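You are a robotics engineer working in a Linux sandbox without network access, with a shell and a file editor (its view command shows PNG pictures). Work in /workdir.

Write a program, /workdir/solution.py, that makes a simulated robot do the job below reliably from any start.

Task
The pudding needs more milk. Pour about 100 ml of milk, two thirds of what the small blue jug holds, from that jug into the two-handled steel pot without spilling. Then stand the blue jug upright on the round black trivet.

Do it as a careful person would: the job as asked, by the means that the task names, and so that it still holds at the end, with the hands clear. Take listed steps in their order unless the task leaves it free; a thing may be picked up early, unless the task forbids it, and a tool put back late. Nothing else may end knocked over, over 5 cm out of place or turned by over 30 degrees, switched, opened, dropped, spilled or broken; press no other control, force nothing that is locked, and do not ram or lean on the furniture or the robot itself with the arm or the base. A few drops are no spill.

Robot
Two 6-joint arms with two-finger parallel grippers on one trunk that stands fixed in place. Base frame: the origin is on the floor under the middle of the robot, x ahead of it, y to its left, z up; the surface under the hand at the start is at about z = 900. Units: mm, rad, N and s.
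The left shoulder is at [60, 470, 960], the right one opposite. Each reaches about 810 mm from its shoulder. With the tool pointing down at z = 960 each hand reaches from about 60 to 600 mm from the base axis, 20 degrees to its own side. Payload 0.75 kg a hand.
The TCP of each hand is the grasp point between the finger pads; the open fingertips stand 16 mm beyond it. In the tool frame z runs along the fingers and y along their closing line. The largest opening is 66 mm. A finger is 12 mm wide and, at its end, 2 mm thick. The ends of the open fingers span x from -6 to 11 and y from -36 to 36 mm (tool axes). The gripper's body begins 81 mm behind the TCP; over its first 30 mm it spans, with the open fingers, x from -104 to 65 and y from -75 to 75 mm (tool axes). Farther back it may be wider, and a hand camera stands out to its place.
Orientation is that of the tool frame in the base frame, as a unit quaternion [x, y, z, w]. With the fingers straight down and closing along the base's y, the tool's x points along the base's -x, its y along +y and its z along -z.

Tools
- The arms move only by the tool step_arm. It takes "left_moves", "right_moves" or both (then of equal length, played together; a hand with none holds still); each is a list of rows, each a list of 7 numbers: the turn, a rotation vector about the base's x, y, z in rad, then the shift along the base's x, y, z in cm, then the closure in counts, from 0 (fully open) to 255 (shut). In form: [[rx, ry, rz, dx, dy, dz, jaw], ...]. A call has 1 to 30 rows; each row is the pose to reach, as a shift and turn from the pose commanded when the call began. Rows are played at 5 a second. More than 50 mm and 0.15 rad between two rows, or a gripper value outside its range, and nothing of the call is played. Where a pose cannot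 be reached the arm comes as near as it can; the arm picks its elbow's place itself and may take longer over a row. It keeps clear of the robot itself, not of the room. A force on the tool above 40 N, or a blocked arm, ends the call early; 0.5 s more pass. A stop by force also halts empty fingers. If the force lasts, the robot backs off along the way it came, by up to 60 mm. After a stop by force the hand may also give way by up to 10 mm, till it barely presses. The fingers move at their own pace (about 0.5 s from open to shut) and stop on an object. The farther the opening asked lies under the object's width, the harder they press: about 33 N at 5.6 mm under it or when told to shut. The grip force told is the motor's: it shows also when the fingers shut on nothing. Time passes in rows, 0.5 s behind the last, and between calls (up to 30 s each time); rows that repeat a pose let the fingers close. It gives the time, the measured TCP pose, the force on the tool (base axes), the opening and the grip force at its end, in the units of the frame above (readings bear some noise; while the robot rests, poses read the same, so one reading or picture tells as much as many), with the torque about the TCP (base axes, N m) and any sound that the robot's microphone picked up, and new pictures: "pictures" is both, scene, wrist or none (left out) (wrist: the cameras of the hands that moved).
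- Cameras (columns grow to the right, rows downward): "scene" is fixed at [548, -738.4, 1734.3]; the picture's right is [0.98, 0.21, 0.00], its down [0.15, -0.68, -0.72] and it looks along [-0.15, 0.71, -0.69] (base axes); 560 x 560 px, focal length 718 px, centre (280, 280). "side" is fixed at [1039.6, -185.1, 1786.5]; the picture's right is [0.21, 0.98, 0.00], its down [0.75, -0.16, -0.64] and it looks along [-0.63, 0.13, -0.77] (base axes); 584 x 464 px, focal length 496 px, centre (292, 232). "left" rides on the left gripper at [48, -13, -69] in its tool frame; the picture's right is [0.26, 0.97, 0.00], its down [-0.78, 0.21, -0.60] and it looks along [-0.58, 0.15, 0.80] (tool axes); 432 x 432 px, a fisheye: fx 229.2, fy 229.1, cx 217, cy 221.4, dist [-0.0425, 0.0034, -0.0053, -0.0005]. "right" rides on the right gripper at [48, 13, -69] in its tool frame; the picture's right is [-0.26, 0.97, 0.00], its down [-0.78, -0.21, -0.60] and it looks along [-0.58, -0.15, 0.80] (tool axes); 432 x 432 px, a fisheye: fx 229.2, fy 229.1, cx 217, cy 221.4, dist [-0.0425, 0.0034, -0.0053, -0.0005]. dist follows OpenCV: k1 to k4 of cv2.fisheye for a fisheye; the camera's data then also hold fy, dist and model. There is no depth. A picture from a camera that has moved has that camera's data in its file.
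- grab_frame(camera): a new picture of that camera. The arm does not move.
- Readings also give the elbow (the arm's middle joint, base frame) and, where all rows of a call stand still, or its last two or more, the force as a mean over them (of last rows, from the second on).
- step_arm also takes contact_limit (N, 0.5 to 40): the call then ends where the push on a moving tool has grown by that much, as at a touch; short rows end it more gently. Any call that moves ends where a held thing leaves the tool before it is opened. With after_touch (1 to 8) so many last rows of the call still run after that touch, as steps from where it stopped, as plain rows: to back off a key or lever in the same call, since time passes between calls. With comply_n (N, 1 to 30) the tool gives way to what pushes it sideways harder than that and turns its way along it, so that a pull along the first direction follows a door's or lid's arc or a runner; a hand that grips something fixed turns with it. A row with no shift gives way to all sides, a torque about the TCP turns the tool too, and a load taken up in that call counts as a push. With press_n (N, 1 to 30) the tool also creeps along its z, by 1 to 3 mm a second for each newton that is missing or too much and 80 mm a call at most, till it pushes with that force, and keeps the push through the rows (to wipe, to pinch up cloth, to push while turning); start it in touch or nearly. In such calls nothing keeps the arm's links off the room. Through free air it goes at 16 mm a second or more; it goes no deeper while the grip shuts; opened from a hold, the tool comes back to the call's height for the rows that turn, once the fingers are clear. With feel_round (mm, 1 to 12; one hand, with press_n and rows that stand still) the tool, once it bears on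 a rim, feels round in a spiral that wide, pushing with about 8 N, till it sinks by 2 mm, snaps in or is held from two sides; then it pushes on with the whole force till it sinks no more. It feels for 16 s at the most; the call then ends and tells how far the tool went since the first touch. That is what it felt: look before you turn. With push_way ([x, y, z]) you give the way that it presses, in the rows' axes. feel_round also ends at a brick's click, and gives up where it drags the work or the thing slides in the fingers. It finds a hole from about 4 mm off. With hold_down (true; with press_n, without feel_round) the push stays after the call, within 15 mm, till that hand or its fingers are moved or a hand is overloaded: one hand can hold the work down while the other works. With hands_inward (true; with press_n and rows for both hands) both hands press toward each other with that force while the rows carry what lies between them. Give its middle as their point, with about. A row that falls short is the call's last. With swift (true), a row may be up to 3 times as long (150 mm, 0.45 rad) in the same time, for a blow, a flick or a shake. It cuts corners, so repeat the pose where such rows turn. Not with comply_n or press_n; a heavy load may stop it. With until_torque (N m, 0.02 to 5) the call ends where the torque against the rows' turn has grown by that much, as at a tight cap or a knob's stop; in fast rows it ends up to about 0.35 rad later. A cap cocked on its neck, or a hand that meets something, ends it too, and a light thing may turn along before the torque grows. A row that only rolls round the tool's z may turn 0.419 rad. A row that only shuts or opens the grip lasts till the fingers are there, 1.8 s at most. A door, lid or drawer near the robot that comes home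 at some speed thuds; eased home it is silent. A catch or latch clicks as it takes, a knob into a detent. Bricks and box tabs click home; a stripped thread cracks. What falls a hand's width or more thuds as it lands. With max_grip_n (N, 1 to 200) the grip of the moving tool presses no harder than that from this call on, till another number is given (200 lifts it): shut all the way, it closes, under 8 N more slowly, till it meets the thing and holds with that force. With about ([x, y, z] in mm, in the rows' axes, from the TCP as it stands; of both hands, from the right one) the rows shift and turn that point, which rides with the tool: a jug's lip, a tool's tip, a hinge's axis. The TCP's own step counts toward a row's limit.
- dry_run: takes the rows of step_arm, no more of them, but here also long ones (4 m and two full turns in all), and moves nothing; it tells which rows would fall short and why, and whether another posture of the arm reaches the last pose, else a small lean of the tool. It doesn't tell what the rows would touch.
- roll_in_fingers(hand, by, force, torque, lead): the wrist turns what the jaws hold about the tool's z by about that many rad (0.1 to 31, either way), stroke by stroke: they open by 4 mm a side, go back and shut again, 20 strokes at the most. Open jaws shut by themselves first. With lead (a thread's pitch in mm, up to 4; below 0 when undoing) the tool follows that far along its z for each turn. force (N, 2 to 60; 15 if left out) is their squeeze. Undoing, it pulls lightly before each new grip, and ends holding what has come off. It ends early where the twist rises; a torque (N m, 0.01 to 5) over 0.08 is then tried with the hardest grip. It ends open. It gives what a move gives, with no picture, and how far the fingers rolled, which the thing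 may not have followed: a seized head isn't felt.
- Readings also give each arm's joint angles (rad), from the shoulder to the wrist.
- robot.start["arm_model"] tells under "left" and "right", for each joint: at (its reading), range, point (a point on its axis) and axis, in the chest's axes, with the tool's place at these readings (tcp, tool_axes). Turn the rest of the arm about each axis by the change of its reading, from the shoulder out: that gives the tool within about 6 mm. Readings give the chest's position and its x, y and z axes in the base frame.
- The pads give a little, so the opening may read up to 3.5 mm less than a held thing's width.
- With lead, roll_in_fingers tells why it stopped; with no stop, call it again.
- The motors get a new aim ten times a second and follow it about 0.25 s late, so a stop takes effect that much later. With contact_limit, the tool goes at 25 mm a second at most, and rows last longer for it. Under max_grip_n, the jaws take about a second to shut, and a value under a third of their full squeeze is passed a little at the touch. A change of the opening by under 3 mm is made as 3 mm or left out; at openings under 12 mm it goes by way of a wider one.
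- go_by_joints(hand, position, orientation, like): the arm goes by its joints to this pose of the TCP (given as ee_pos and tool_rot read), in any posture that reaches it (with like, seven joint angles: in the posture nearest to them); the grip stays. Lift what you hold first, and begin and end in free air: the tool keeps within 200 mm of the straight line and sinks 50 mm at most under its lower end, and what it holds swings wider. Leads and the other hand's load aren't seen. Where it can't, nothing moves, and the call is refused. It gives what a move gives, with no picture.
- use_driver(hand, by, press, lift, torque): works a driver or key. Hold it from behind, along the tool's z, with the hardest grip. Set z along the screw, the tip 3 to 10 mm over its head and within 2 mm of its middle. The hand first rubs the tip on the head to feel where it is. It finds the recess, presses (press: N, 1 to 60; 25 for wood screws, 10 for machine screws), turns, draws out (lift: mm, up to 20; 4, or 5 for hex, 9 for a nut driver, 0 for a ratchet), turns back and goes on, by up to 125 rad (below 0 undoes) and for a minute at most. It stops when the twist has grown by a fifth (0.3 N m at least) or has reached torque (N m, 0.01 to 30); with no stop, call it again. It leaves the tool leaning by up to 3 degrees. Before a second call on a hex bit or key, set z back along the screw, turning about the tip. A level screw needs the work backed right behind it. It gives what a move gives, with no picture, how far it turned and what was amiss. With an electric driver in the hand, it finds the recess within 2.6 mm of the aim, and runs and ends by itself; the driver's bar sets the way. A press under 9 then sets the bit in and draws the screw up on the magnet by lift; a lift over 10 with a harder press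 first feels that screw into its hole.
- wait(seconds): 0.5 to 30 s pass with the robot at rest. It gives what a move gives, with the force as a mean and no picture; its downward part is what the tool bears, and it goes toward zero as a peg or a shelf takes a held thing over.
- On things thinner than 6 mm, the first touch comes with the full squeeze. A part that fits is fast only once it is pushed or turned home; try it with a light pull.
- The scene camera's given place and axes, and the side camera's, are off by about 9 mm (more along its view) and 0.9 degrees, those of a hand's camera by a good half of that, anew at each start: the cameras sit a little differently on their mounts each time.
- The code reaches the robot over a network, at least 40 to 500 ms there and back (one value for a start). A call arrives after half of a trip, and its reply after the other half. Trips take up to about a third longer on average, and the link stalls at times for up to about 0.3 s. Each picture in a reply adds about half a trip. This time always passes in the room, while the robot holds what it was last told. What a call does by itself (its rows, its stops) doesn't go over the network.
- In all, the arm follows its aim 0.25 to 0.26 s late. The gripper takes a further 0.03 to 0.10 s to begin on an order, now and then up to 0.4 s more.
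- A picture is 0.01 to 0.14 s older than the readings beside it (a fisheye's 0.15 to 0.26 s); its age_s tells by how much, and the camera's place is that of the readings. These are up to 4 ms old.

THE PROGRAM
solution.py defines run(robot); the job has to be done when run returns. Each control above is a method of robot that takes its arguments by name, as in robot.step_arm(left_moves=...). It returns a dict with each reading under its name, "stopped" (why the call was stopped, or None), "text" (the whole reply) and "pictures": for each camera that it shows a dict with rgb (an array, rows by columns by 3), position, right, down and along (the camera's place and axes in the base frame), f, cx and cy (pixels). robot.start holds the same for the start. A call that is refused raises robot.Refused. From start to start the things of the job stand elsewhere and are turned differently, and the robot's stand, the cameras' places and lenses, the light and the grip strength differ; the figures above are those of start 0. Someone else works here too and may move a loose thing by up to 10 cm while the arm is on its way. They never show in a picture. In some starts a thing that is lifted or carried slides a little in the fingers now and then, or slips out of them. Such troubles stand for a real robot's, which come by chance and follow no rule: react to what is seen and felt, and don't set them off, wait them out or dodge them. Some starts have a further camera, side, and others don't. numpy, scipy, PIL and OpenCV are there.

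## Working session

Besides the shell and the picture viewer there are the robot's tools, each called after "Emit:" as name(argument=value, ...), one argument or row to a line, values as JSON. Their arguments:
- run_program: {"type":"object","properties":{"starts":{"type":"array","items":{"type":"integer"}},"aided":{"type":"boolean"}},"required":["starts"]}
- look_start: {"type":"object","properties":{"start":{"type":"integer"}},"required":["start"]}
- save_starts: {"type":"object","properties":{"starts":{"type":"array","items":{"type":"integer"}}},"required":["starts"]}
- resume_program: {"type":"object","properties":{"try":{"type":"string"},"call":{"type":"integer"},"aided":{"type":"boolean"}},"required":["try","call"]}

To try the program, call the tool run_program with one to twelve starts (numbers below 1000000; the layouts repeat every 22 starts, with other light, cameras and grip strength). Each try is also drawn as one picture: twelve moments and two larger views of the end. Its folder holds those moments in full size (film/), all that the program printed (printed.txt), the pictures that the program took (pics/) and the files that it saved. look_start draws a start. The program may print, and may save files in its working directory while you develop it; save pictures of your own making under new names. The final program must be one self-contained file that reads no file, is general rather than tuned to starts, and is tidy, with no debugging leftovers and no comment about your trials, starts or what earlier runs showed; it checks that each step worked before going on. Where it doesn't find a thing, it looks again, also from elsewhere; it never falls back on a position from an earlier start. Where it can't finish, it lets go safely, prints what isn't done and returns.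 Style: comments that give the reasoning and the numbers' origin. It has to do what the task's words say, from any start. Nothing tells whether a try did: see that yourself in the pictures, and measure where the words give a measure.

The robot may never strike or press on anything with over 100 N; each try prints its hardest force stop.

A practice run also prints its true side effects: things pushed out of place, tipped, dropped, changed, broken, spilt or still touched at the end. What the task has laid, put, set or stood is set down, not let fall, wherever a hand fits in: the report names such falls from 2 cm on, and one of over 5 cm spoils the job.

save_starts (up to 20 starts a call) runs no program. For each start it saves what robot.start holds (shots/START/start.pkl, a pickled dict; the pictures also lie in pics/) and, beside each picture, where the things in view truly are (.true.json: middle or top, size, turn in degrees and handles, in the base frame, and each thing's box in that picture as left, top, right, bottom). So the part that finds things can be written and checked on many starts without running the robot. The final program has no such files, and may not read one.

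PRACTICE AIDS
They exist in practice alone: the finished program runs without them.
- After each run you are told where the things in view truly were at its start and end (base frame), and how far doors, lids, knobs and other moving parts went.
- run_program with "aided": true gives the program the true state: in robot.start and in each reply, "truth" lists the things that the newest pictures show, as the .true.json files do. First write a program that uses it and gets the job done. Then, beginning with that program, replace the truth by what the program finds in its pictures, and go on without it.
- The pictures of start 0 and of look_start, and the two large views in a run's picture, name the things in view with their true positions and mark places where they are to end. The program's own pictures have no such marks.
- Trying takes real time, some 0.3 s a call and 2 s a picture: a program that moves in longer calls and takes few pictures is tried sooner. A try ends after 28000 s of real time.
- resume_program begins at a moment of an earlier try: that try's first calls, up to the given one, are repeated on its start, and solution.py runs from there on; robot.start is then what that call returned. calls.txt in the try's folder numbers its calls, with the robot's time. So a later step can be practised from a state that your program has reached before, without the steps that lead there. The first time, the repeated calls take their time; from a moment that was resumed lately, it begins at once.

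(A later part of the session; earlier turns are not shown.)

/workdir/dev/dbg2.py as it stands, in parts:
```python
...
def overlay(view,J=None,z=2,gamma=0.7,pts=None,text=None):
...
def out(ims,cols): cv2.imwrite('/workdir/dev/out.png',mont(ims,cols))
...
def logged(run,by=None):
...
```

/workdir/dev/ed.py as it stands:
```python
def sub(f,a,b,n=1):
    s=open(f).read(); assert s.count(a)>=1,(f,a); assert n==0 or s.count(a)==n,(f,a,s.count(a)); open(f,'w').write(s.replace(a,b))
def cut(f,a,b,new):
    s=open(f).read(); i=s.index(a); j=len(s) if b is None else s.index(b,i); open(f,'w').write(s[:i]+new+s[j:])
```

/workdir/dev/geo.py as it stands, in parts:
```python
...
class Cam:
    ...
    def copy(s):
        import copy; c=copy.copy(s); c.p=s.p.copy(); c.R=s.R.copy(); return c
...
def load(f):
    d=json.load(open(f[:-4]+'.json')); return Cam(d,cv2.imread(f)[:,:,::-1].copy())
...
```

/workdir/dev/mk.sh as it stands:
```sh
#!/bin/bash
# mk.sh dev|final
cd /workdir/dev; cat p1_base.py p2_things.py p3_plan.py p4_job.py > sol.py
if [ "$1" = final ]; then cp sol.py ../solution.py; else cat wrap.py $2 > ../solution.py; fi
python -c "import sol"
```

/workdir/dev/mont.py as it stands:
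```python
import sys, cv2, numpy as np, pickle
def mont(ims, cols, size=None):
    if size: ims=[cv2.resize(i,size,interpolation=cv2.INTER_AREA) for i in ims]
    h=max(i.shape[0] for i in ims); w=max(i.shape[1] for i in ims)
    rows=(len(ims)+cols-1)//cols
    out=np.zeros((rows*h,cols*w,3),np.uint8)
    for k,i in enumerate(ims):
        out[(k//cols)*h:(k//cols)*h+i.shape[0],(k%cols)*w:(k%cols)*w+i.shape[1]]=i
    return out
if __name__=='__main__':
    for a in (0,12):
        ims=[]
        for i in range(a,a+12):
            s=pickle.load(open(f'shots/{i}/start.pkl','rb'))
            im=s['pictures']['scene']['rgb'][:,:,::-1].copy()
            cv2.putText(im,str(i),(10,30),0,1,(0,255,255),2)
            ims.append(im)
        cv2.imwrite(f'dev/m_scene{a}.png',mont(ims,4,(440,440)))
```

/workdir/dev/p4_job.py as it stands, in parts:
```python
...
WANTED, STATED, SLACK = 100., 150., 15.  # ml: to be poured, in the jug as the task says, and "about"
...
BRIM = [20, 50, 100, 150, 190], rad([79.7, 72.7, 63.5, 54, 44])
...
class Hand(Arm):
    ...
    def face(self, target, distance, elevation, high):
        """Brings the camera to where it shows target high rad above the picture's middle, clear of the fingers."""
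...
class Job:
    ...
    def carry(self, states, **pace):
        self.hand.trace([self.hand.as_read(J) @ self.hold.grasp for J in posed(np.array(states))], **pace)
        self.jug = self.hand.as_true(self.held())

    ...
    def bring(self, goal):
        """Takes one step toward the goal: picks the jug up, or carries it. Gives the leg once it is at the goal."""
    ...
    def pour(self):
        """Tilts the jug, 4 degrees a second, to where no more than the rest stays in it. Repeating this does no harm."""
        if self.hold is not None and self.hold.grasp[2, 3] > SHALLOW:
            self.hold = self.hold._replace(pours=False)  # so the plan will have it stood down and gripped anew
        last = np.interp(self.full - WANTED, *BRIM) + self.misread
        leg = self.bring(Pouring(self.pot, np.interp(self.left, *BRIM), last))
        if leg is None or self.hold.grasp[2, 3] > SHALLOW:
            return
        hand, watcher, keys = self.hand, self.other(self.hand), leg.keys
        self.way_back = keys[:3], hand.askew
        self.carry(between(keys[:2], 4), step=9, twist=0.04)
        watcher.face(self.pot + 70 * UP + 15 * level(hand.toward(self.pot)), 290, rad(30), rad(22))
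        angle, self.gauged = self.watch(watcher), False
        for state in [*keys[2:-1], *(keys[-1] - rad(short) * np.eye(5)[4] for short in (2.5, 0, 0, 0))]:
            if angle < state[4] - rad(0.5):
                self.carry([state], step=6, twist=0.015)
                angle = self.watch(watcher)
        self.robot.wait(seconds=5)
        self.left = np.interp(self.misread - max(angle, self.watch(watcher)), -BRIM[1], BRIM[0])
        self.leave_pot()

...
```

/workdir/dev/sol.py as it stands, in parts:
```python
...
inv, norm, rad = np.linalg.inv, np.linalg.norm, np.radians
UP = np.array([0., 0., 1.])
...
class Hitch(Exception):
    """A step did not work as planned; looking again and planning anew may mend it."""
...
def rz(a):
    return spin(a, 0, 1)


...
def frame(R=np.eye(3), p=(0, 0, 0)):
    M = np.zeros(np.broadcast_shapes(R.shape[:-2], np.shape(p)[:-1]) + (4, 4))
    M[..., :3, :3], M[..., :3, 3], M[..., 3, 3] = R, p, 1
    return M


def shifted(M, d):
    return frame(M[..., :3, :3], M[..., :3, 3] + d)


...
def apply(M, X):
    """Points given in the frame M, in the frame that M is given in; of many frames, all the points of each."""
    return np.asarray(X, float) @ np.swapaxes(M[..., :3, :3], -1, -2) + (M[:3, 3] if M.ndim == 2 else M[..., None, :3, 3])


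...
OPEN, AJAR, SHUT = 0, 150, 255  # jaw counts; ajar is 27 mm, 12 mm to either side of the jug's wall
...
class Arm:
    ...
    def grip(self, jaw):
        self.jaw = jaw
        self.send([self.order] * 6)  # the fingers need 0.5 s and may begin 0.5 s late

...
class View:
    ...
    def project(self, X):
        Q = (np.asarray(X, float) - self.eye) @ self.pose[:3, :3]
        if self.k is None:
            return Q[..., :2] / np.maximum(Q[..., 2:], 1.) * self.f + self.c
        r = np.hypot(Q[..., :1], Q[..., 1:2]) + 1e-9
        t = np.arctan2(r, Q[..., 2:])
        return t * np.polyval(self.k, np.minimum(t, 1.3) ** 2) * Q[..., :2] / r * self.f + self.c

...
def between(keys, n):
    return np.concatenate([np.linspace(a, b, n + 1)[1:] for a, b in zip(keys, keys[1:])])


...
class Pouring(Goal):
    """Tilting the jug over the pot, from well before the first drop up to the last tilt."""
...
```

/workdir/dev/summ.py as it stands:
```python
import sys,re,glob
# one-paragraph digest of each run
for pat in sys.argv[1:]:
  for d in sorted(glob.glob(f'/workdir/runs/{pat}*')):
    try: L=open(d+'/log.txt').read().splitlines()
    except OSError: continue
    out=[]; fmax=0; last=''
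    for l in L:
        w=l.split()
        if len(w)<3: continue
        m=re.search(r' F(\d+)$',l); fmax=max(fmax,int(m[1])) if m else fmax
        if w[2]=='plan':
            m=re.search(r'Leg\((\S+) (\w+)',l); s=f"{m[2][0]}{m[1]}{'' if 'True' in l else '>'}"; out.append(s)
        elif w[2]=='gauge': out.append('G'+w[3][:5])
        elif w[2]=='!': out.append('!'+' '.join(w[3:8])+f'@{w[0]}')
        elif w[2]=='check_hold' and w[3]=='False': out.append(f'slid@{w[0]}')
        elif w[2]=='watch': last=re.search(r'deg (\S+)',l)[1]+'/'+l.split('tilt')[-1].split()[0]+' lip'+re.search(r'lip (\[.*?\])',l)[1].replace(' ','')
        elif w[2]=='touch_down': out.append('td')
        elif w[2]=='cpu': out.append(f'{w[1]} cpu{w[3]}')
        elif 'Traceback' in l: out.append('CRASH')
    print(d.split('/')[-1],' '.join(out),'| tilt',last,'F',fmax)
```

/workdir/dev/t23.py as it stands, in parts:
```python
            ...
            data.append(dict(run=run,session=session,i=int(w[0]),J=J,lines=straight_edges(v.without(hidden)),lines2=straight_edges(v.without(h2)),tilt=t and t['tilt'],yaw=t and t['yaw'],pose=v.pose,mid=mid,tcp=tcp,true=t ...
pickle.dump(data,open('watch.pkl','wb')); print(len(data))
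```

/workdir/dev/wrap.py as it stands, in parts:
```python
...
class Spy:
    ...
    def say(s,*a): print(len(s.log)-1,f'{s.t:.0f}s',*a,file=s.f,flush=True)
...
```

View /workdir/dev/out.png

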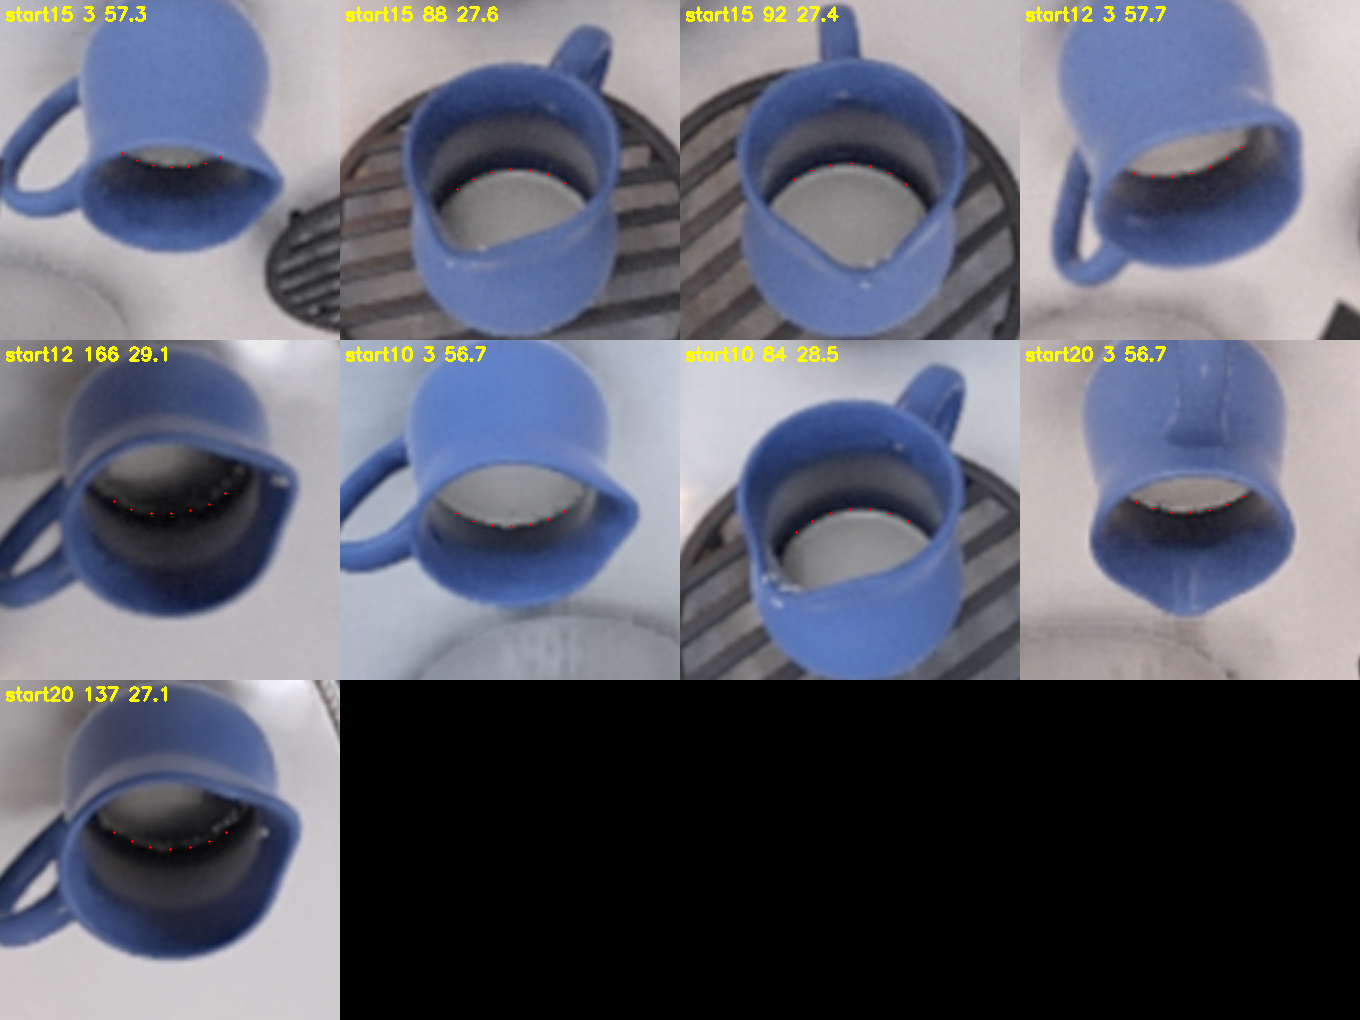

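```bash
cd /workdir/dev; python - <<'E'
from dbg2 import *
data=pickle.load(open('watch.pkl','rb'))
ims=[]
for run in ('020_start15','020_start10'):
  V={i:v for i,v,r in logged(run,by=('watch',))}
  for d in [d for d in data if d['run']==run][2:6]:
    v=V[d['i']]; im=overlay(v,d['J'],z=3); c=((v.project(apply(d['J'],60*UP))+.5)*3).astype(int)
    im=np.pad(im,((200,200),(200,200),(0,0)))[c[1]:c[1]+400,c[0]:c[0]+400].copy(); cv2.putText(im,f"{run[4:]} {d['i']}",(5,20),0,0.6,(0,255,255),2); ims.append(im)
out(ims,4)
E
```

```text
(no output)
```

View /workdir/dev/out.png

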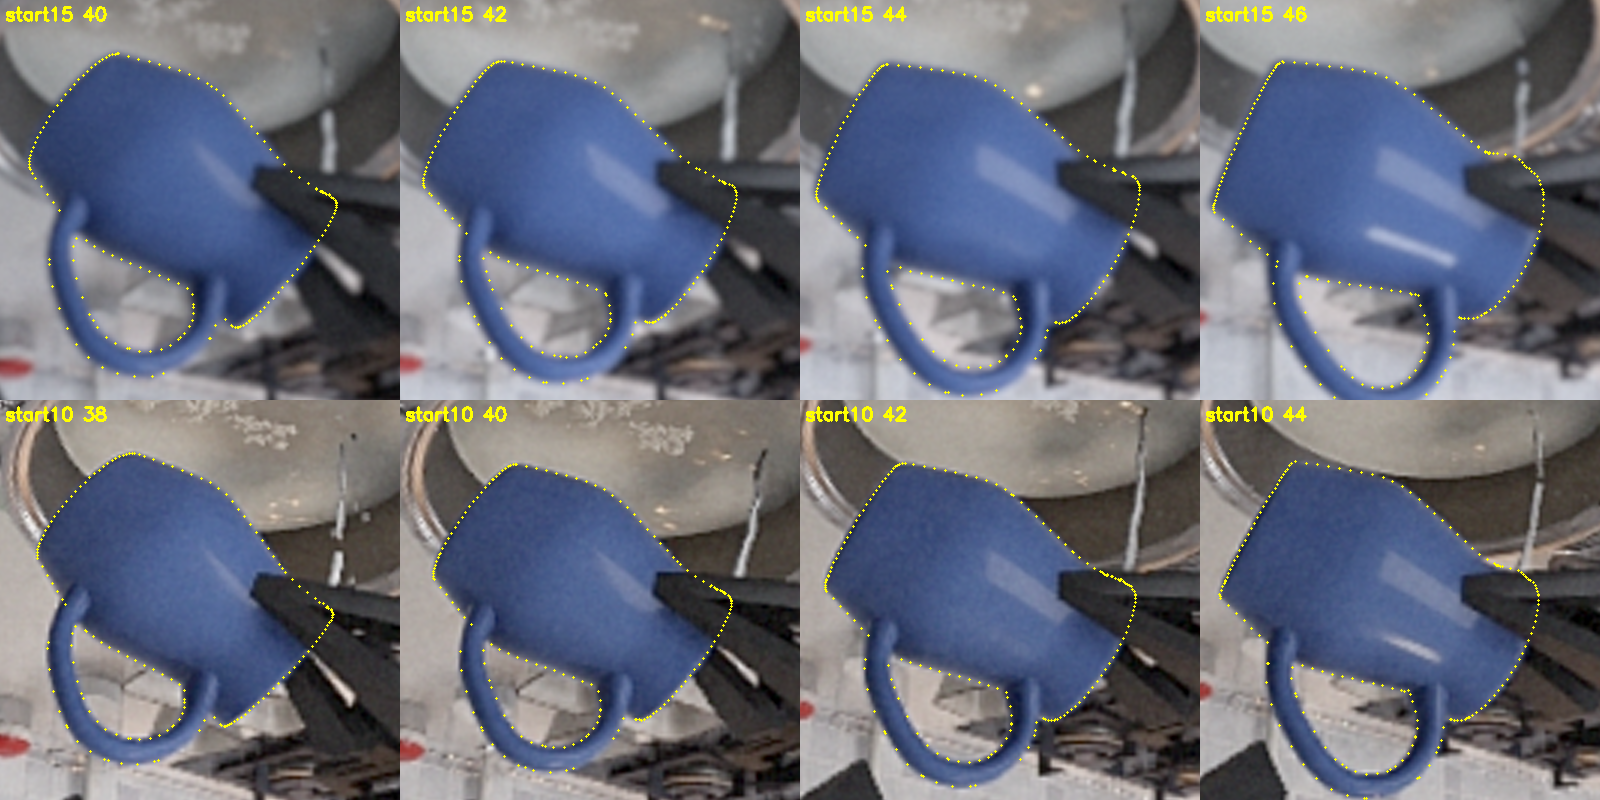

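```bash
cd /workdir/dev; python - <<'E'
from ed import *
f='p4_job.py'
sub(f,"""        self.carry(between(keys[:2], 4), step=9, twist=0.04)
        watcher.face(""","""        self.carry(between(keys[:2], 4), step=9, twist=0.04)
        self.survey()
        if norm(self.pot - goal.pot) > 30:
            raise Hitch('the pot is not where it was')
        watcher.face(""")
sub(f,"""        last = np.interp(self.full - WANTED, *BRIM) + self.misread
        leg = self.bring(Pouring(self.pot, np.interp(self.left, *BRIM), last))
""","""        goal = Pouring(self.pot, np.interp(self.left, *BRIM), np.interp(self.full - WANTED, *BRIM) + self.misread)
        leg = self.bring(goal)
""")
E
cat > h_faults.py <<'E'
def HOOK(R):
    jug=[t for t in R.start['truth'] if t['name']=='milk jug'][0]['centre']
    case={(340,128):'topup',(370,233):'giveup',(342,76):'moved',(345,129):'drop',(306,164):'potmoved'}.get((round(jug[0]),round(jug[1])))
    R.say('case',case,'x')
    J=sol.Job; n=[0]
    def once(name,k,act,after=False):
        f=getattr(J,name); n=[0]
        def g(s,*a,**kw):
            n[0]+=1
            if n[0]==k and not after: act(s)
            r=f(s,*a,**kw)
            if n[0]==k and after: act(s)
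            return r
        setattr(J,name,g)
    if case=='topup': once('pour',1,lambda s: setattr(s,'misread',rad(-5.5)))
    if case=='giveup':
        w=J.watch
        def bad(s,*a): raise sol.Hitch('injected')
        J.watch=bad
    if case=='moved':
        def lie(s): s.jug=shifted(s.jug@frame(rz(0.6)),[-40,85,0])
        once('scout',1,lie,True)
    if case=='drop':
        def drop(s): s.hand.grip(90); s.hand.grip(SHUT)
        once('carry',2,drop,True)
    if case=='potmoved':
        sv=J.survey; st={'on':True}
        def survey(s):
            r=sv(s)
            if s.way_back is not None: st['on']=False
            if st['on'] and s.pot is not None: s.pot=s.pot+[0,70,0]
            return r
        J.survey=survey
E
./mk.sh dev h_faults.py
```

```text
(no output)
```

Emit:
run_program(
  starts=[32,37,21,14,16],
  aided=true,
)

```text
start 32: the program ran to its end; ended at 303 s after 187 calls; force stops 0; side effects: cream jug tipped; spilled 63 ml or g; something was spilt; picture: runs/021_start32/film.png
truly, at the start (base frame, mm): milk jug middle [340.0, 128.0, 950.0], turned -122.0 degrees; steel pot middle [530.0, -20.0, 951.0], turned -90.0 degrees; trivet top [578.0, 297.0, 918.0], turned -59.0 degrees; ramekin middle [597.0, -475.0, 932.0], turned -53.0 degrees; ramekin middle [597.0, -345.0, 932.0], turned -90.0 degrees; ramekin middle [597.0, -605.0, 932.0], turned -16.0 degrees; trivet middle [578.0, 297.0, 909.0], turned -59.0 degrees; wooden tray middle [662.0, -475.0, 931.0], turned -90.0 degrees
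truly, at the end (base frame, mm): milk jug middle [337.0, 85.0, 929.0], turned -41.0 degrees; steel pot middle [530.0, -20.0, 951.0], turned -90.0 degrees; trivet top [578.0, 297.0, 918.0], turned -59.0 degrees; ramekin middle [597.0, -475.0, 932.0], turned -53.0 degrees; ramekin middle [597.0, -345.0, 932.0], turned -90.0 degrees; ramekin middle [597.0, -605.0, 932.0], turned -16.0 degrees; trivet middle [578.0, 297.0, 909.0], turned -59.0 degrees; oven temperature dial middle [535.0, 531.0, 808.0], turned to 0.0 degrees (shut 0.0, open 260.0); wooden tray middle [662.0, -475.0, 931.0], turned -90.0 degrees; front right knob middle [643.0, 617.0, 921.0], turned to 0.0 degrees (shut 0.0, open 160.0)
truly, parts that move: top baking drawer unit drawer slides from 0 (shut) to 470 (open) mm: 0 at the start, 0 to 0 on the way, 0 at the end; oven temperature dial turns from 0 (shut) to 260 (open) degrees: 0 at the start, 0 to 0 on the way, 0 at the end; front right knob turns from 0 (shut) to 160 (open) degrees: 0 at the start, 0 to 0 on the way, 0 at the end; second baking drawer unit drawer slides from 0 (shut) to 470 (open) mm: 0 at the start, 0 to 0 on the way, 0 at the end; kitchen scale tare button slides from 0 (shut) to 2 (open) mm: -0 at the start, -0 to -0 on the way, -0 at the end; back right knob turns from 0 (shut) to 160 (open) degrees: 0 at the start, 0 to 0 on the way, 0 at the end; back left knob turns from 0 (shut) to 160 (open) degrees: 0 at the start, 0 to 0 on the way, 0 at the end
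Hitch: stopped in row 5 (left hand): the held thing left the tool; the commanded pose is now the measured one.
Hitch: the jug has slipped out of the fingers.
Hitch: stopped in row 13 (left hand): the held thing left the tool; the commanded pose is now the measured one.
Hitch: the jug has slipped out of the fingers.
Hitch: the jug is not standing where it was.
Giving up: no camera shows the jug standing.
Not done: about 71 of 100 ml are poured.
Not done: the jug does not stand on the trivet.

start 37: the program ran to its end; ended at 446 s after 201 calls; force stops 0; side effects: none; picture: runs/021_start37/film.png
truly, at the start (base frame, mm): milk jug middle [370.0, 233.0, 950.0], turned -103.0 degrees; steel pot middle [530.0, -20.0, 951.0], turned -90.0 degrees; trivet top [598.0, 275.0, 918.0], turned 97.0 degrees; ramekin middle [597.0, -475.0, 932.0], turned -53.0 degrees; ramekin middle [597.0, -345.0, 932.0], turned -90.0 degrees; ramekin middle [597.0, -605.0, 932.0], turned -16.0 degrees; wooden tray middle [662.0, -475.0, 931.0], turned -90.0 degrees; trivet middle [598.0, 275.0, 909.0], turned 97.0 degrees
truly, at the end (base frame, mm): milk jug middle [310.0, -24.0, 950.0], turned -102.0 degrees; steel pot middle [530.0, -20.0, 951.0], turned -90.0 degrees; trivet top [598.0, 275.0, 918.0], turned 97.0 degrees; ramekin middle [597.0, -475.0, 932.0], turned -53.0 degrees; ramekin middle [597.0, -345.0, 932.0], turned -90.0 degrees; ramekin middle [597.0, -605.0, 932.0], turned -16.0 degrees; oven temperature dial middle [535.0, 531.0, 808.0], turned to 0.0 degrees (shut 0.0, open 260.0); trivet middle [598.0, 275.0, 909.0], turned 97.0 degrees; wooden tray middle [662.0, -475.0, 931.0], turned -90.0 degrees; front right knob middle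 [643.0, 617.0, 921.0], turned to 0.0 degrees (shut 0.0, open 160.0)
truly, parts that move: top baking drawer unit drawer slides from 0 (shut) to 470 (open) mm: 0 at the start, 0 to 0 on the way, 0 at the end; oven temperature dial turns from 0 (shut) to 260 (open) degrees: 0 at the start, 0 to 0 on the way, 0 at the end; front right knob turns from 0 (shut) to 160 (open) degrees: 0 at the start, 0 to 0 on the way, 0 at the end; second baking drawer unit drawer slides from 0 (shut) to 470 (open) mm: 0 at the start, 0 to 0 on the way, 0 at the end; kitchen scale tare button slides from 0 (shut) to 2 (open) mm: -0 at the start, -0 to -0 on the way, -0 at the end
Hitch: injected.
Hitch: injected.
Hitch: injected.
Hitch: injected.
Hitch: injected.
Hitch: injected.
Hitch: injected.
Hitch: injected.
Hitch: injected.
Hitch: injected.
Hitch: injected.
Giving up: trying again does not help.
Not done: about 0 of 100 ml are poured.
Not done: the jug does not stand on the trivet.

start 21: the program ran to its end; ended at 449 s after 262 calls; force stops 0; side effects: none; picture: runs/021_start21/film.png
truly, at the start (base frame, mm): milk jug middle [342.0, 76.0, 950.0], turned -74.0 degrees; steel pot middle [530.0, -70.0, 951.0], turned -90.0 degrees; trivet top [588.0, 245.0, 918.0], turned 24.0 degrees; ramekin middle [597.0, -525.0, 932.0], turned -53.0 degrees; ramekin middle [597.0, -395.0, 932.0], turned -90.0 degrees; ramekin middle [597.0, -655.0, 932.0], turned -16.0 degrees; wooden tray middle [662.0, -525.0, 931.0], turned -90.0 degrees
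truly, at the end (base frame, mm): milk jug middle [590.0, 245.0, 968.0], turned -2.0 degrees; steel pot middle [530.0, -70.0, 951.0], turned -90.0 degrees; trivet top [588.0, 245.0, 918.0], turned 24.0 degrees; ramekin middle [597.0, -525.0, 932.0], turned -53.0 degrees; ramekin middle [597.0, -395.0, 932.0], turned -90.0 degrees; ramekin middle [597.0, -655.0, 932.0], turned -16.0 degrees; oven temperature dial middle [535.0, 481.0, 808.0], turned to 0.0 degrees (shut 0.0, open 260.0); trivet middle [588.0, 245.0, 909.0], turned 24.0 degrees
truly, parts that move: top baking drawer unit drawer slides from 0 (shut) to 470 (open) mm: 0 at the start, 0 to 0 on the way, 0 at the end; front right knob turns from 0 (shut) to 160 (open) degrees: 0 at the start, 0 to 0 on the way, 0 at the end; second baking drawer unit drawer slides from 0 (shut) to 470 (open) mm: 0 at the start, 0 to 0 on the way, 0 at the end; kitchen scale tare button slides from 0 (shut) to 2 (open) mm: -0 at the start, -0 to -0 on the way, -0 at the end; oven temperature dial turns from 0 (shut) to 260 (open) degrees: 0 at the start, 0 to 0 on the way, 0 at the end; back right knob turns from 0 (shut) to 160 (open) degrees: 0 at the start, 0 to 0 on the way, 0 at the end; back left knob turns from 0 (shut) to 160 (open) degrees: 0 at the start, 0 to 0 on the way, 0 at the end; front left knob turns from 0 (shut) to 160 (open) degrees: 0 at the start, 0 to 0 on the way, 0 at the end
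Done: about 98 of 100 ml are poured.
Done: the jug stands on the trivet.

start 14: the program ran to its end; ended at 317 s after 232 calls; force stops 0; side effects: none; picture: runs/021_start14/film.png
truly, at the start (base frame, mm): milk jug middle [345.0, 129.0, 950.0], turned -84.0 degrees; steel pot middle [530.0, -120.0, 951.0], turned -90.0 degrees; trivet top [556.0, 227.0, 918.0], turned -90.0 degrees; ramekin middle [597.0, -445.0, 932.0], turned -90.0 degrees; ramekin middle [597.0, -575.0, 932.0], turned -53.0 degrees; front right knob middle [643.0, 517.0, 921.0], turned to 0.0 degrees (shut 0.0, open 160.0); oven temperature dial middle [535.0, 431.0, 808.0], turned to 0.0 degrees (shut 0.0, open 260.0); back right knob middle [643.0, 570.0, 921.0], turned to 0.0 degrees (shut 0.0, open 160.0); trivet middle [556.0, 227.0, 909.0], turned -90.0 degrees; back left knob middle [643.0, 623.0, 921.0], turned to 0.0 degrees (shut 0.0, open 160.0); ramekin middle [597.0, -705.0, 932.0], turned -16.0 degrees; wooden tray middle [662.0, -575.0, 931.0], turned -90.0 degrees
truly, at the end (base frame, mm): milk jug middle [540.0, 227.0, 968.0], turned 169.0 degrees; steel pot middle [530.0, -120.0, 951.0], turned -90.0 degrees; trivet top [556.0, 227.0, 918.0], turned -90.0 degrees; ramekin middle [597.0, -445.0, 932.0], turned -90.0 degrees; ramekin middle [597.0, -575.0, 932.0], turned -53.0 degrees; front right knob middle [643.0, 517.0, 921.0], turned to 0.0 degrees (shut 0.0, open 160.0); oven temperature dial middle [535.0, 431.0, 808.0], turned to 0.0 degrees (shut 0.0, open 260.0); back right knob middle [643.0, 570.0, 921.0], turned to 0.0 degrees (shut 0.0, open 160.0); trivet middle [556.0, 227.0, 909.0], turned -90.0 degrees
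truly, parts that move: front right knob turns from 0 (shut) to 160 (open) degrees: 0 at the start, 0 to 0 on the way, 0 at the end; oven temperature dial turns from 0 (shut) to 260 (open) degrees: 0 at the start, 0 to 0 on the way, 0 at the end; back right knob turns from 0 (shut) to 160 (open) degrees: 0 at the start, 0 to 0 on the way, 0 at the end; back left knob turns from 0 (shut) to 160 (open) degrees: 0 at the start, 0 to 0 on the way, 0 at the end; top baking drawer unit drawer slides from 0 (shut) to 470 (open) mm: 0 at the start, 0 to 0 on the way, 0 at the end; second baking drawer unit drawer slides from 0 (shut) to 470 (open) mm: 0 at the start, 0 to 0 on the way, 0 at the end; kitchen scale tare button slides from 0 (shut) to 2 (open) mm: -0 at the start, -0 to -0 on the way, -0 at the end; front left knob turns from 0 (shut) to 160 (open) degrees: 0 at the start, 0 to 0 on the way, 0 at the end
Done: about 106 of 100 ml are poured.
Done: the jug stands on the trivet.

start 16: the program ran to its end; ended at 428 s after 307 calls; force stops 0; side effects: none; picture: runs/021_start16/film.png
truly, at the start (base frame, mm): milk jug middle [306.0, 164.0, 950.0], turned -72.0 degrees; steel pot middle [522.0, -106.0, 951.0], turned -89.0 degrees; trivet top [512.0, 241.0, 918.0], turned -101.0 degrees; trivet middle [512.0, 241.0, 909.0], turned -101.0 degrees; ramekin middle [597.0, -525.0, 932.0], turned -53.0 degrees; ramekin middle [597.0, -395.0, 932.0], turned -90.0 degrees; ramekin middle [597.0, -655.0, 932.0], turned -16.0 degrees; wooden tray middle [662.0, -525.0, 931.0], turned -90.0 degrees
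truly, at the end (base frame, mm): milk jug middle [521.0, 231.0, 968.0], turned -49.0 degrees; steel pot middle [522.0, -106.0, 951.0], turned -89.0 degrees; trivet top [512.0, 241.0, 918.0], turned -101.0 degrees; ramekin middle [597.0, -525.0, 932.0], turned -53.0 degrees; ramekin middle [597.0, -395.0, 932.0], turned -90.0 degrees; trivet middle [512.0, 241.0, 909.0], turned -101.0 degrees; oven temperature dial middle [535.0, 481.0, 808.0], turned to 0.0 degrees (shut 0.0, open 260.0); ramekin middle [597.0, -655.0, 932.0], turned -16.0 degrees; front right knob middle [643.0, 567.0, 921.0], turned to 0.0 degrees (shut 0.0, open 160.0); back right knob middle [643.0, 620.0, 921.0], turned to 0.0 degrees (shut 0.0, open 160.0)
truly, parts that move: top baking drawer unit drawer slides from 0 (shut) to 470 (open) mm: 0 at the start, 0 to 0 on the way, 0 at the end; oven temperature dial turns from 0 (shut) to 260 (open) degrees: 0 at the start, 0 to 0 on the way, 0 at the end; front right knob turns from 0 (shut) to 160 (open) degrees: 0 at the start, 0 to 0 on the way, 0 at the end; back right knob turns from 0 (shut) to 160 (open) degrees: 0 at the start, 0 to 0 on the way, 0 at the end; second baking drawer unit drawer slides from 0 (shut) to 470 (open) mm: 0 at the start, 0 to 0 on the way, 0 at the end; kitchen scale tare button slides from 0 (shut) to 2 (open) mm: -0 at the start, -0 to -0 on the way, -0 at the end; back left knob turns from 0 (shut) to 160 (open) degrees: 0 at the start, 0 to 0 on the way, 0 at the end
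Hitch: the pot is not where it was.
Done: about 104 of 100 ml are poured.
Done: the jug stands on the trivet.
```

```bash
cd /workdir/dev; python summ.py 021; awk '$1>=95' ../runs/021_start32/log.txt | grep -vE "refind_jug|find_pot|find_trivet|find_mount|survey|plumb" | cut -c1-250 | head -60
```

```text
021_start14 G151.3 l12> l16> slid@34 td l19> l14> td r18 r18 r18> td G44.85 l11 l6 td 317s cpu22 | tilt 73.3/73 lip[-21.-7.64.] F 31
021_start16 G154.5 l13> l20> td l11 l7 l19> td l20> l20> td r18 r-1 r19> td G50.13 l11 l14 td 428s cpu53 | tilt 72.7/72 lip[-17.-17.68.] F 26
021_start21 G151.0 l15> l15> l19> td r19 r19 slid@76 td r19 r19 r19> td G53.31 l9 l15 slid@195 td l9 l10 td 449s cpu23 | tilt 72.5/72 lip[-13.-13.72.] F 27
021_start32 G149.0 l15 l11 l15 td G72.14 G72.47 l13 l13 slid@115 !check_hold the jug has slipped@118 G78.18 l15 l15 !check_hold the jug has slipped@150 !sight the jug is not@168 !gauge the jug is not@168 !check_milk the jug is not@168 303s cpu19 | tilt 67.7/68 lip[-32.30.65.] F 27
021_start37 G149.2 l11 l8 l6 l6 l6 l6 l6 l6 l6 l6 l7 l6 l20 td 446s cpu21 | tilt  F 27
97 176s sight [575.9 292.7 921.7] [ -1.    1.7 149.5] mid [591. 287. 968.] yaw -30 tilt 0.0 | true [590.0, 288.0, 968.0] yaw -33.0 tilt 0 F24
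99 179s fit_jug ([575.3 293.3 922.1] [ -1.3   2.  149.5], 0.901) 
101 181s fit_jug ([575.2 293.9 921.7] [ -1.3   1.9 149.5], 0.912) 
105 185s fit_jug ([574.2 293.8 921.3] [ -1.    2.  149.2], 0.932) 
107 188s fit_jug ([573.6 295.3 923.5] [ -2.    1.  150.8], 0.926) 
107 188s check_hold True grasp [-0.4 26.5 83.8] [-171.9   -0.1   29.1] open 5.0 askew [1.35 1.06 0.  ] [ 0.05 -0.13  3.61] mid [588. 289. 970.] yaw -29 tilt 0.9 | true [589.0, 289.0, 969.0] yaw -31.0 tilt 0 F11
112 193s fit_jug ([574.6 295.1 939. ] [ -0.9   2.  149.9], 0.928) 
112 193s check_hold True grasp [-0.  26.7 83.9] [-172.1    0.8   29.2] open 5.0 askew [1.35 1.06 0.  ] [ 0.05 -0.13  3.61] mid [590. 289. 985.] yaw -30 tilt 0.3 | true [590.0, 289.0, 984.0] yaw -33.0 tilt 0 F26
113 193s plan (Leg(13 left [-0.  26.7 83.9] [-172.1    0.8   29.2] to [ 521.74  -25.26 1096.69   -4.39    1.22]), True) 
115 197s fit_jug ([518.9 259.7 945.2] [ -1.3   4.6 139. ], 0.140) 
115 197s check_hold False grasp [  0.7  28.5 107.4] [-175.7   -4.9   33.6] open 4.5 askew [1.35 1.06 0.  ] [ 0.05 -0.13  3.61] mid [535. 247. 971.] yaw -45 tilt 3.6 | true [533.0, 248.0, 970.0] yaw -50.0 tilt 4 F22
118 200s fit_jug ([510.9 251.3 922.1] [ -1.6   2.2 133.1], 0.885) 
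118 200s   ! check_hold the jug has slipped out of the fingers
120 201s find_jug ([510.8 260.1 915.2] [ -1.1   0.1 126. ], 0.916) 
121 204s face None left [ 469.1  279.  1117.6] [ 57.1 154.6  -2. ] ease 34
122 204s find_jug ([514.3 249.5 921.3] [ -1.8   1.7 127.5], 0.934) 
122 204s fit_jug ([514.3 249.4 921.3] [ -1.9   1.8 127.5], 0.923) 
122 204s sight [514.3 249.4 921.3] [ -1.9   1.8 127.5] mid [523. 242. 968.] yaw -53 tilt 0.0 | true [521.0, 242.0, 968.0] yaw -54.0 tilt 0 F22
122 204s milk_level 35.052 
122 204s gauge 78.187 
122 204s check_milk None full 149 left 78 misread -2.6
123 204s plan (Leg(15 left [ 0.  27.3 84.5] [-172.4   -1.3   30.4] to [ 521.63  -26.94 1098.47   -4.39    1.23]), True) 
125 207s sight [512.6 251.9 921. ] [ -0.8   1.  128. ] mid [523. 240. 968.] yaw -52 tilt 0.0 | true [521.0, 242.0, 968.0] yaw -54.0 tilt 0 F9
128 210s fit_jug ([511.8 252.9 922.2] [ -1.    1.2 128. ], 0.945) 
133 216s fit_jug ([511.6 253.6 922. ] [ -1.3   1.3 128.1], 0.899) 
138 221s fit_jug ([511.  253.8 921.1] [ -0.9   1.3 128.3], 0.902) 
140 224s fit_jug ([511.8 253.2 922.8] [ -1.3   1.1 127.1], 0.931) 
140 224s check_hold True grasp [-0.9 26.6 86.2] [-172.6   -3.    30.7] open 5.0 askew [ 1.02  1.   -0.  ] [ 0.04 -0.11  3.95] mid [522. 241. 969.] yaw -53 tilt 0.1 | true [522.0, 242.0, 968.0] yaw -56.0 tilt 0 F10
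144 228s fit_jug ([513.5 254.1 938.9] [ -1.4   1.1 128.2], 0.920) 
144 228s check_hold True grasp [-1.  26.6 86.3] [-172.6   -3.2   30.7] open 5.0 askew [ 1.02  1.   -0.  ] [ 0.04 -0.11  3.95] mid [524. 242. 985.] yaw -52 tilt 0.2 | true [524.0, 243.0, 985.0] yaw -55.0 tilt 0 F14
145 228s plan (Leg(15 left [-1.  26.6 86.3] [-172.6   -3.2   30.7] to [ 521.63  -26.94 1097.71   -4.39    1.23]), True) 
147 231s fit_jug ([465.6 215.  945.2] [ -6.    3.9 121.4], 0.929) 
147 231s check_hold True grasp [-1.  26.5 86.2] [-172.6   -3.6   30.6] open 5.2 askew [ 1.02  1.   -0.  ] [ 0.04 -0.11  3.95] mid [473. 205. 992.] yaw -59 tilt 4.5 | true [472.0, 207.0, 991.0] yaw -61.0 tilt 4 F20
150 236s fit_jug ([411.2 185.  976.6] [ -9.7   6.8 115.3], 0.037) 
150 236s   ! check_hold the jug has slipped out of the fingers
152 238s find_jug ([312.4  97.7 902.3] [ -2.1  -0.2 131.2], 0.243) 
153 238s find_jug ([340.2  92.9 892.1] [ -2.3   4.  109.9], 0.194) 
155 243s find_jug ([312.3  97.  904. ] [ -1.2   0.4 168.1], 0.164) 
156 243s find_jug (None, 0.000) 
157 247s face None left [ 306.7  327.8 1181.3] [ 61.6 147.3  -4.5] ease 72
158 247s find_jug ([344.8  89.  902.6] [-0.2  0.  -5.4], 0.348) 
159 250s face None left [ 375.8  202.9 1171.3] [ 74.7 142.6  -5.3] ease 35
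160 250s find_jug ([340.5  98.1 894.4] [-0.4 -1.  16.8], 0.227) 
161 252s face None left [ 304.2  128.8 1179.9] [ 92.5 131.7 -10.2] ease 27
162 252s find_jug ([334.8 104.  896.9] [ 1.1  0.6 16.9], 0.218) 
164 260s face None right [ 311.9 -325.2 1178.5] [-60.5 147.9   4.4] ease 74
165 260s find_jug ([307.5  79.  905.7] [  0.3   0.1 -98.3], 0.625) 
167 269s face None left [ 278.1  114.4 1100.7] [ 99.4 133.1  -9. ] ease 70
168 269s find_jug ([316.2  56.6 899.8] [ -1.    2.2 -76.7], 0.153) 
168 269s   ! sight the jug is not standing where it was
168 269s   ! gauge the jug is not standing where it was
168 269s   ! check_milk the jug is not standing where it was
169 269s find_jug ([307.9  90.1 908.3] [  0.4   0.8 132. ], 0.148) 
170 269s find_jug ([328.3  85.8 904.2] [  -1.3    0.4 -103.1], 0.233) 
172 275s find_jug ([306.3 104.3 893.9] [ -0.1   0.8 134.2], 0.247) 
173 275s find_jug (None, 0.000) 
174 279s face None left [ 307.   327.7 1177.4] [ 61.4 148.   -4.5] ease 73
175 279s find_jug ([344.3  96.  906.4] [-0.2 -0.6 -3.5], 0.250) 
176 282s face None left [ 375.5  202.3 1173. ] [ 75.2 142.7  -5.4] ease 33
177 282s find_jug ([334.2 100.6 886.1] [-1.2  0.4 25.8], 0.205) 
```

View /workdir/runs/021_start32/film.png

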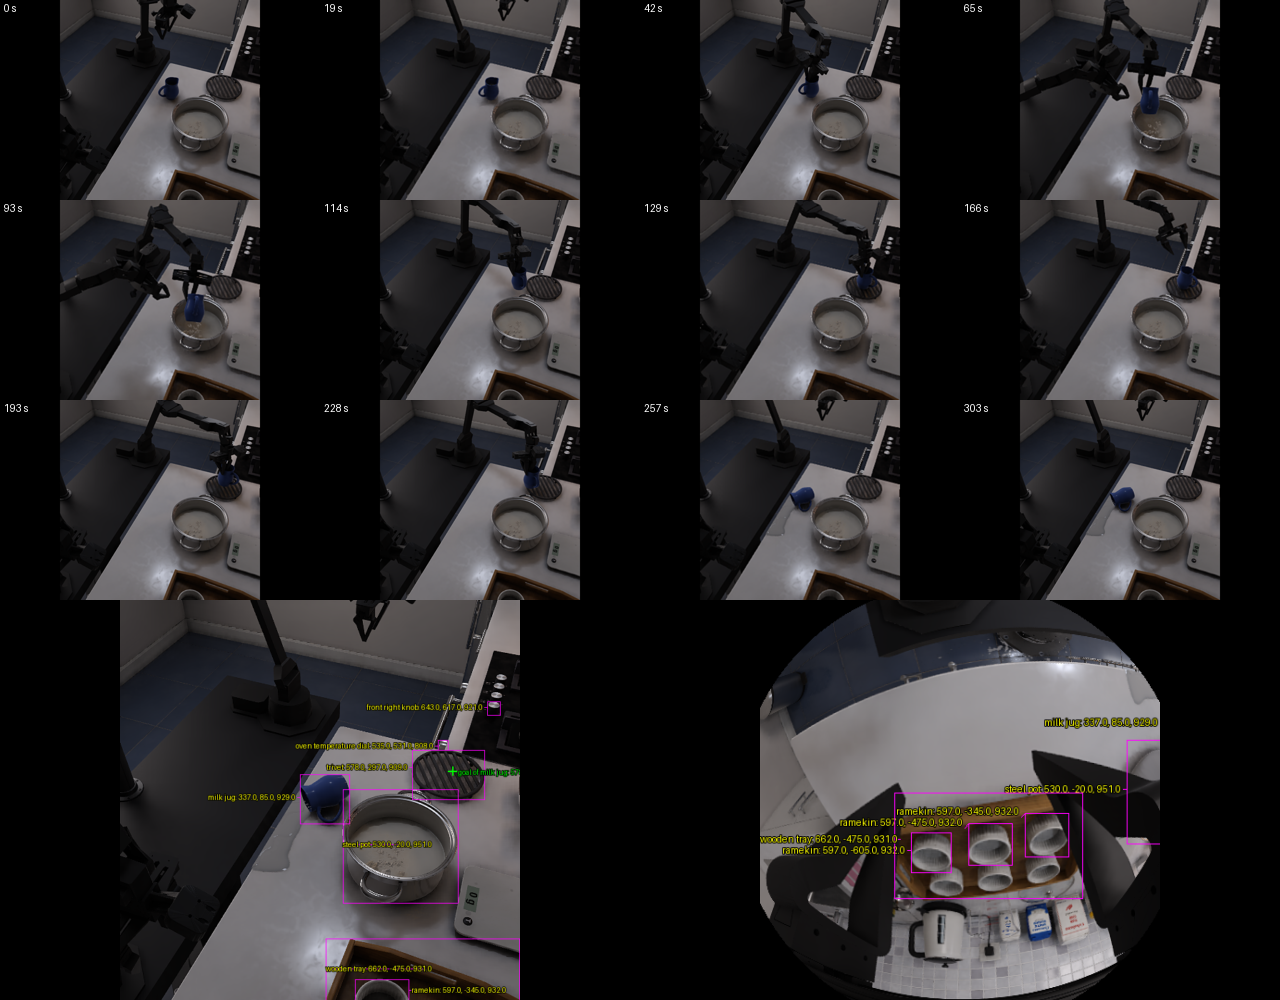

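```bash
cd /workdir/dev; cat t8.py; python t8.py > /tmp/t8_before.txt 2>&1; cat /tmp/t8_before.txt | cut -c1-200
```

```text
from dbg2 import *
import time
def onto(trivet):
    places = trivet + np.outer((0, 10, 20, 30), unit((SHOULDER[nearest(trivet)] - trivet) * FLAT))
    states = standing(places, rad([0, 3, 6, 9, 12]))
    ends = apply(posed(states), [[0, 0, 0], [-18, 0, 0]])
    off = norm((ends - trivet) * FLAT, axis=-1).max(1)
    return Standing(states[off < 40], (0.5 * off + 3 * np.degrees(states[:, 4]))[off < 40])
for i in map(int,sys.argv[1:]):
    s,th=shot(i); Jt=true_jug(th['milk jug'])
    pot=np.r_[th['steel pot']['centre'][:2],RIM_Z]; tr=np.r_[th['trivet']['centre'][:2],TRIVET_Z]; ears=rad(th['steel pot']['yaw'])
    bare=box(np.arange(pot[0]-290+56,500,6),np.arange(-150,250,6),[COUNTER])
    t0=time.time(); P=Planner(pot,ears,tr,bare)
    msg=f"{i} d{norm((tr-SHOULDER['left'])[:2]):.0f}"
    st=state_of(Jt); holds=HOLDS; held=False
    for goal in (Pouring(pot,rad(54),rad(73)),onto(tr)):
        for n in range(5):
            leg,final=P.plan(holds,st,goal,held)
            if leg.hold is None: msg+=' NONE'; break
            g=leg.hold.grasp
            J=posed(np.r_[leg.path,between(leg.keys,4)]); M=J@g; e=ease(M,leg.hold.side); c=P.clearance(np.concatenate([apply(J, JUG.hull), apply(M, HAND_HULL)], 1)).min()
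            msg+=f" [{leg.hold.side[0]} {leg.merit:.0f} e{e.min():.0f} w{deg(heading(g[:3,3])):.0f} l{deg(np.arccos(-g[2,2])):.0f} {leg.keys[-1,:2].round() if not(final and isinstance(goal,Pouring)) else 'POUR'}]"
            if final: st=leg.keys[0]; holds=[leg.hold._replace(cost=0)]; held=True; break
            st=leg.keys[-1]; holds=HOLDS; held=False
    print(msg,round(time.time()-t0,1),leg.hold and norm(posed(leg.keys[-1])[:2,3]-tr[:2]).round(),deg(leg.keys[-1,4]).round(),flush=True)
```

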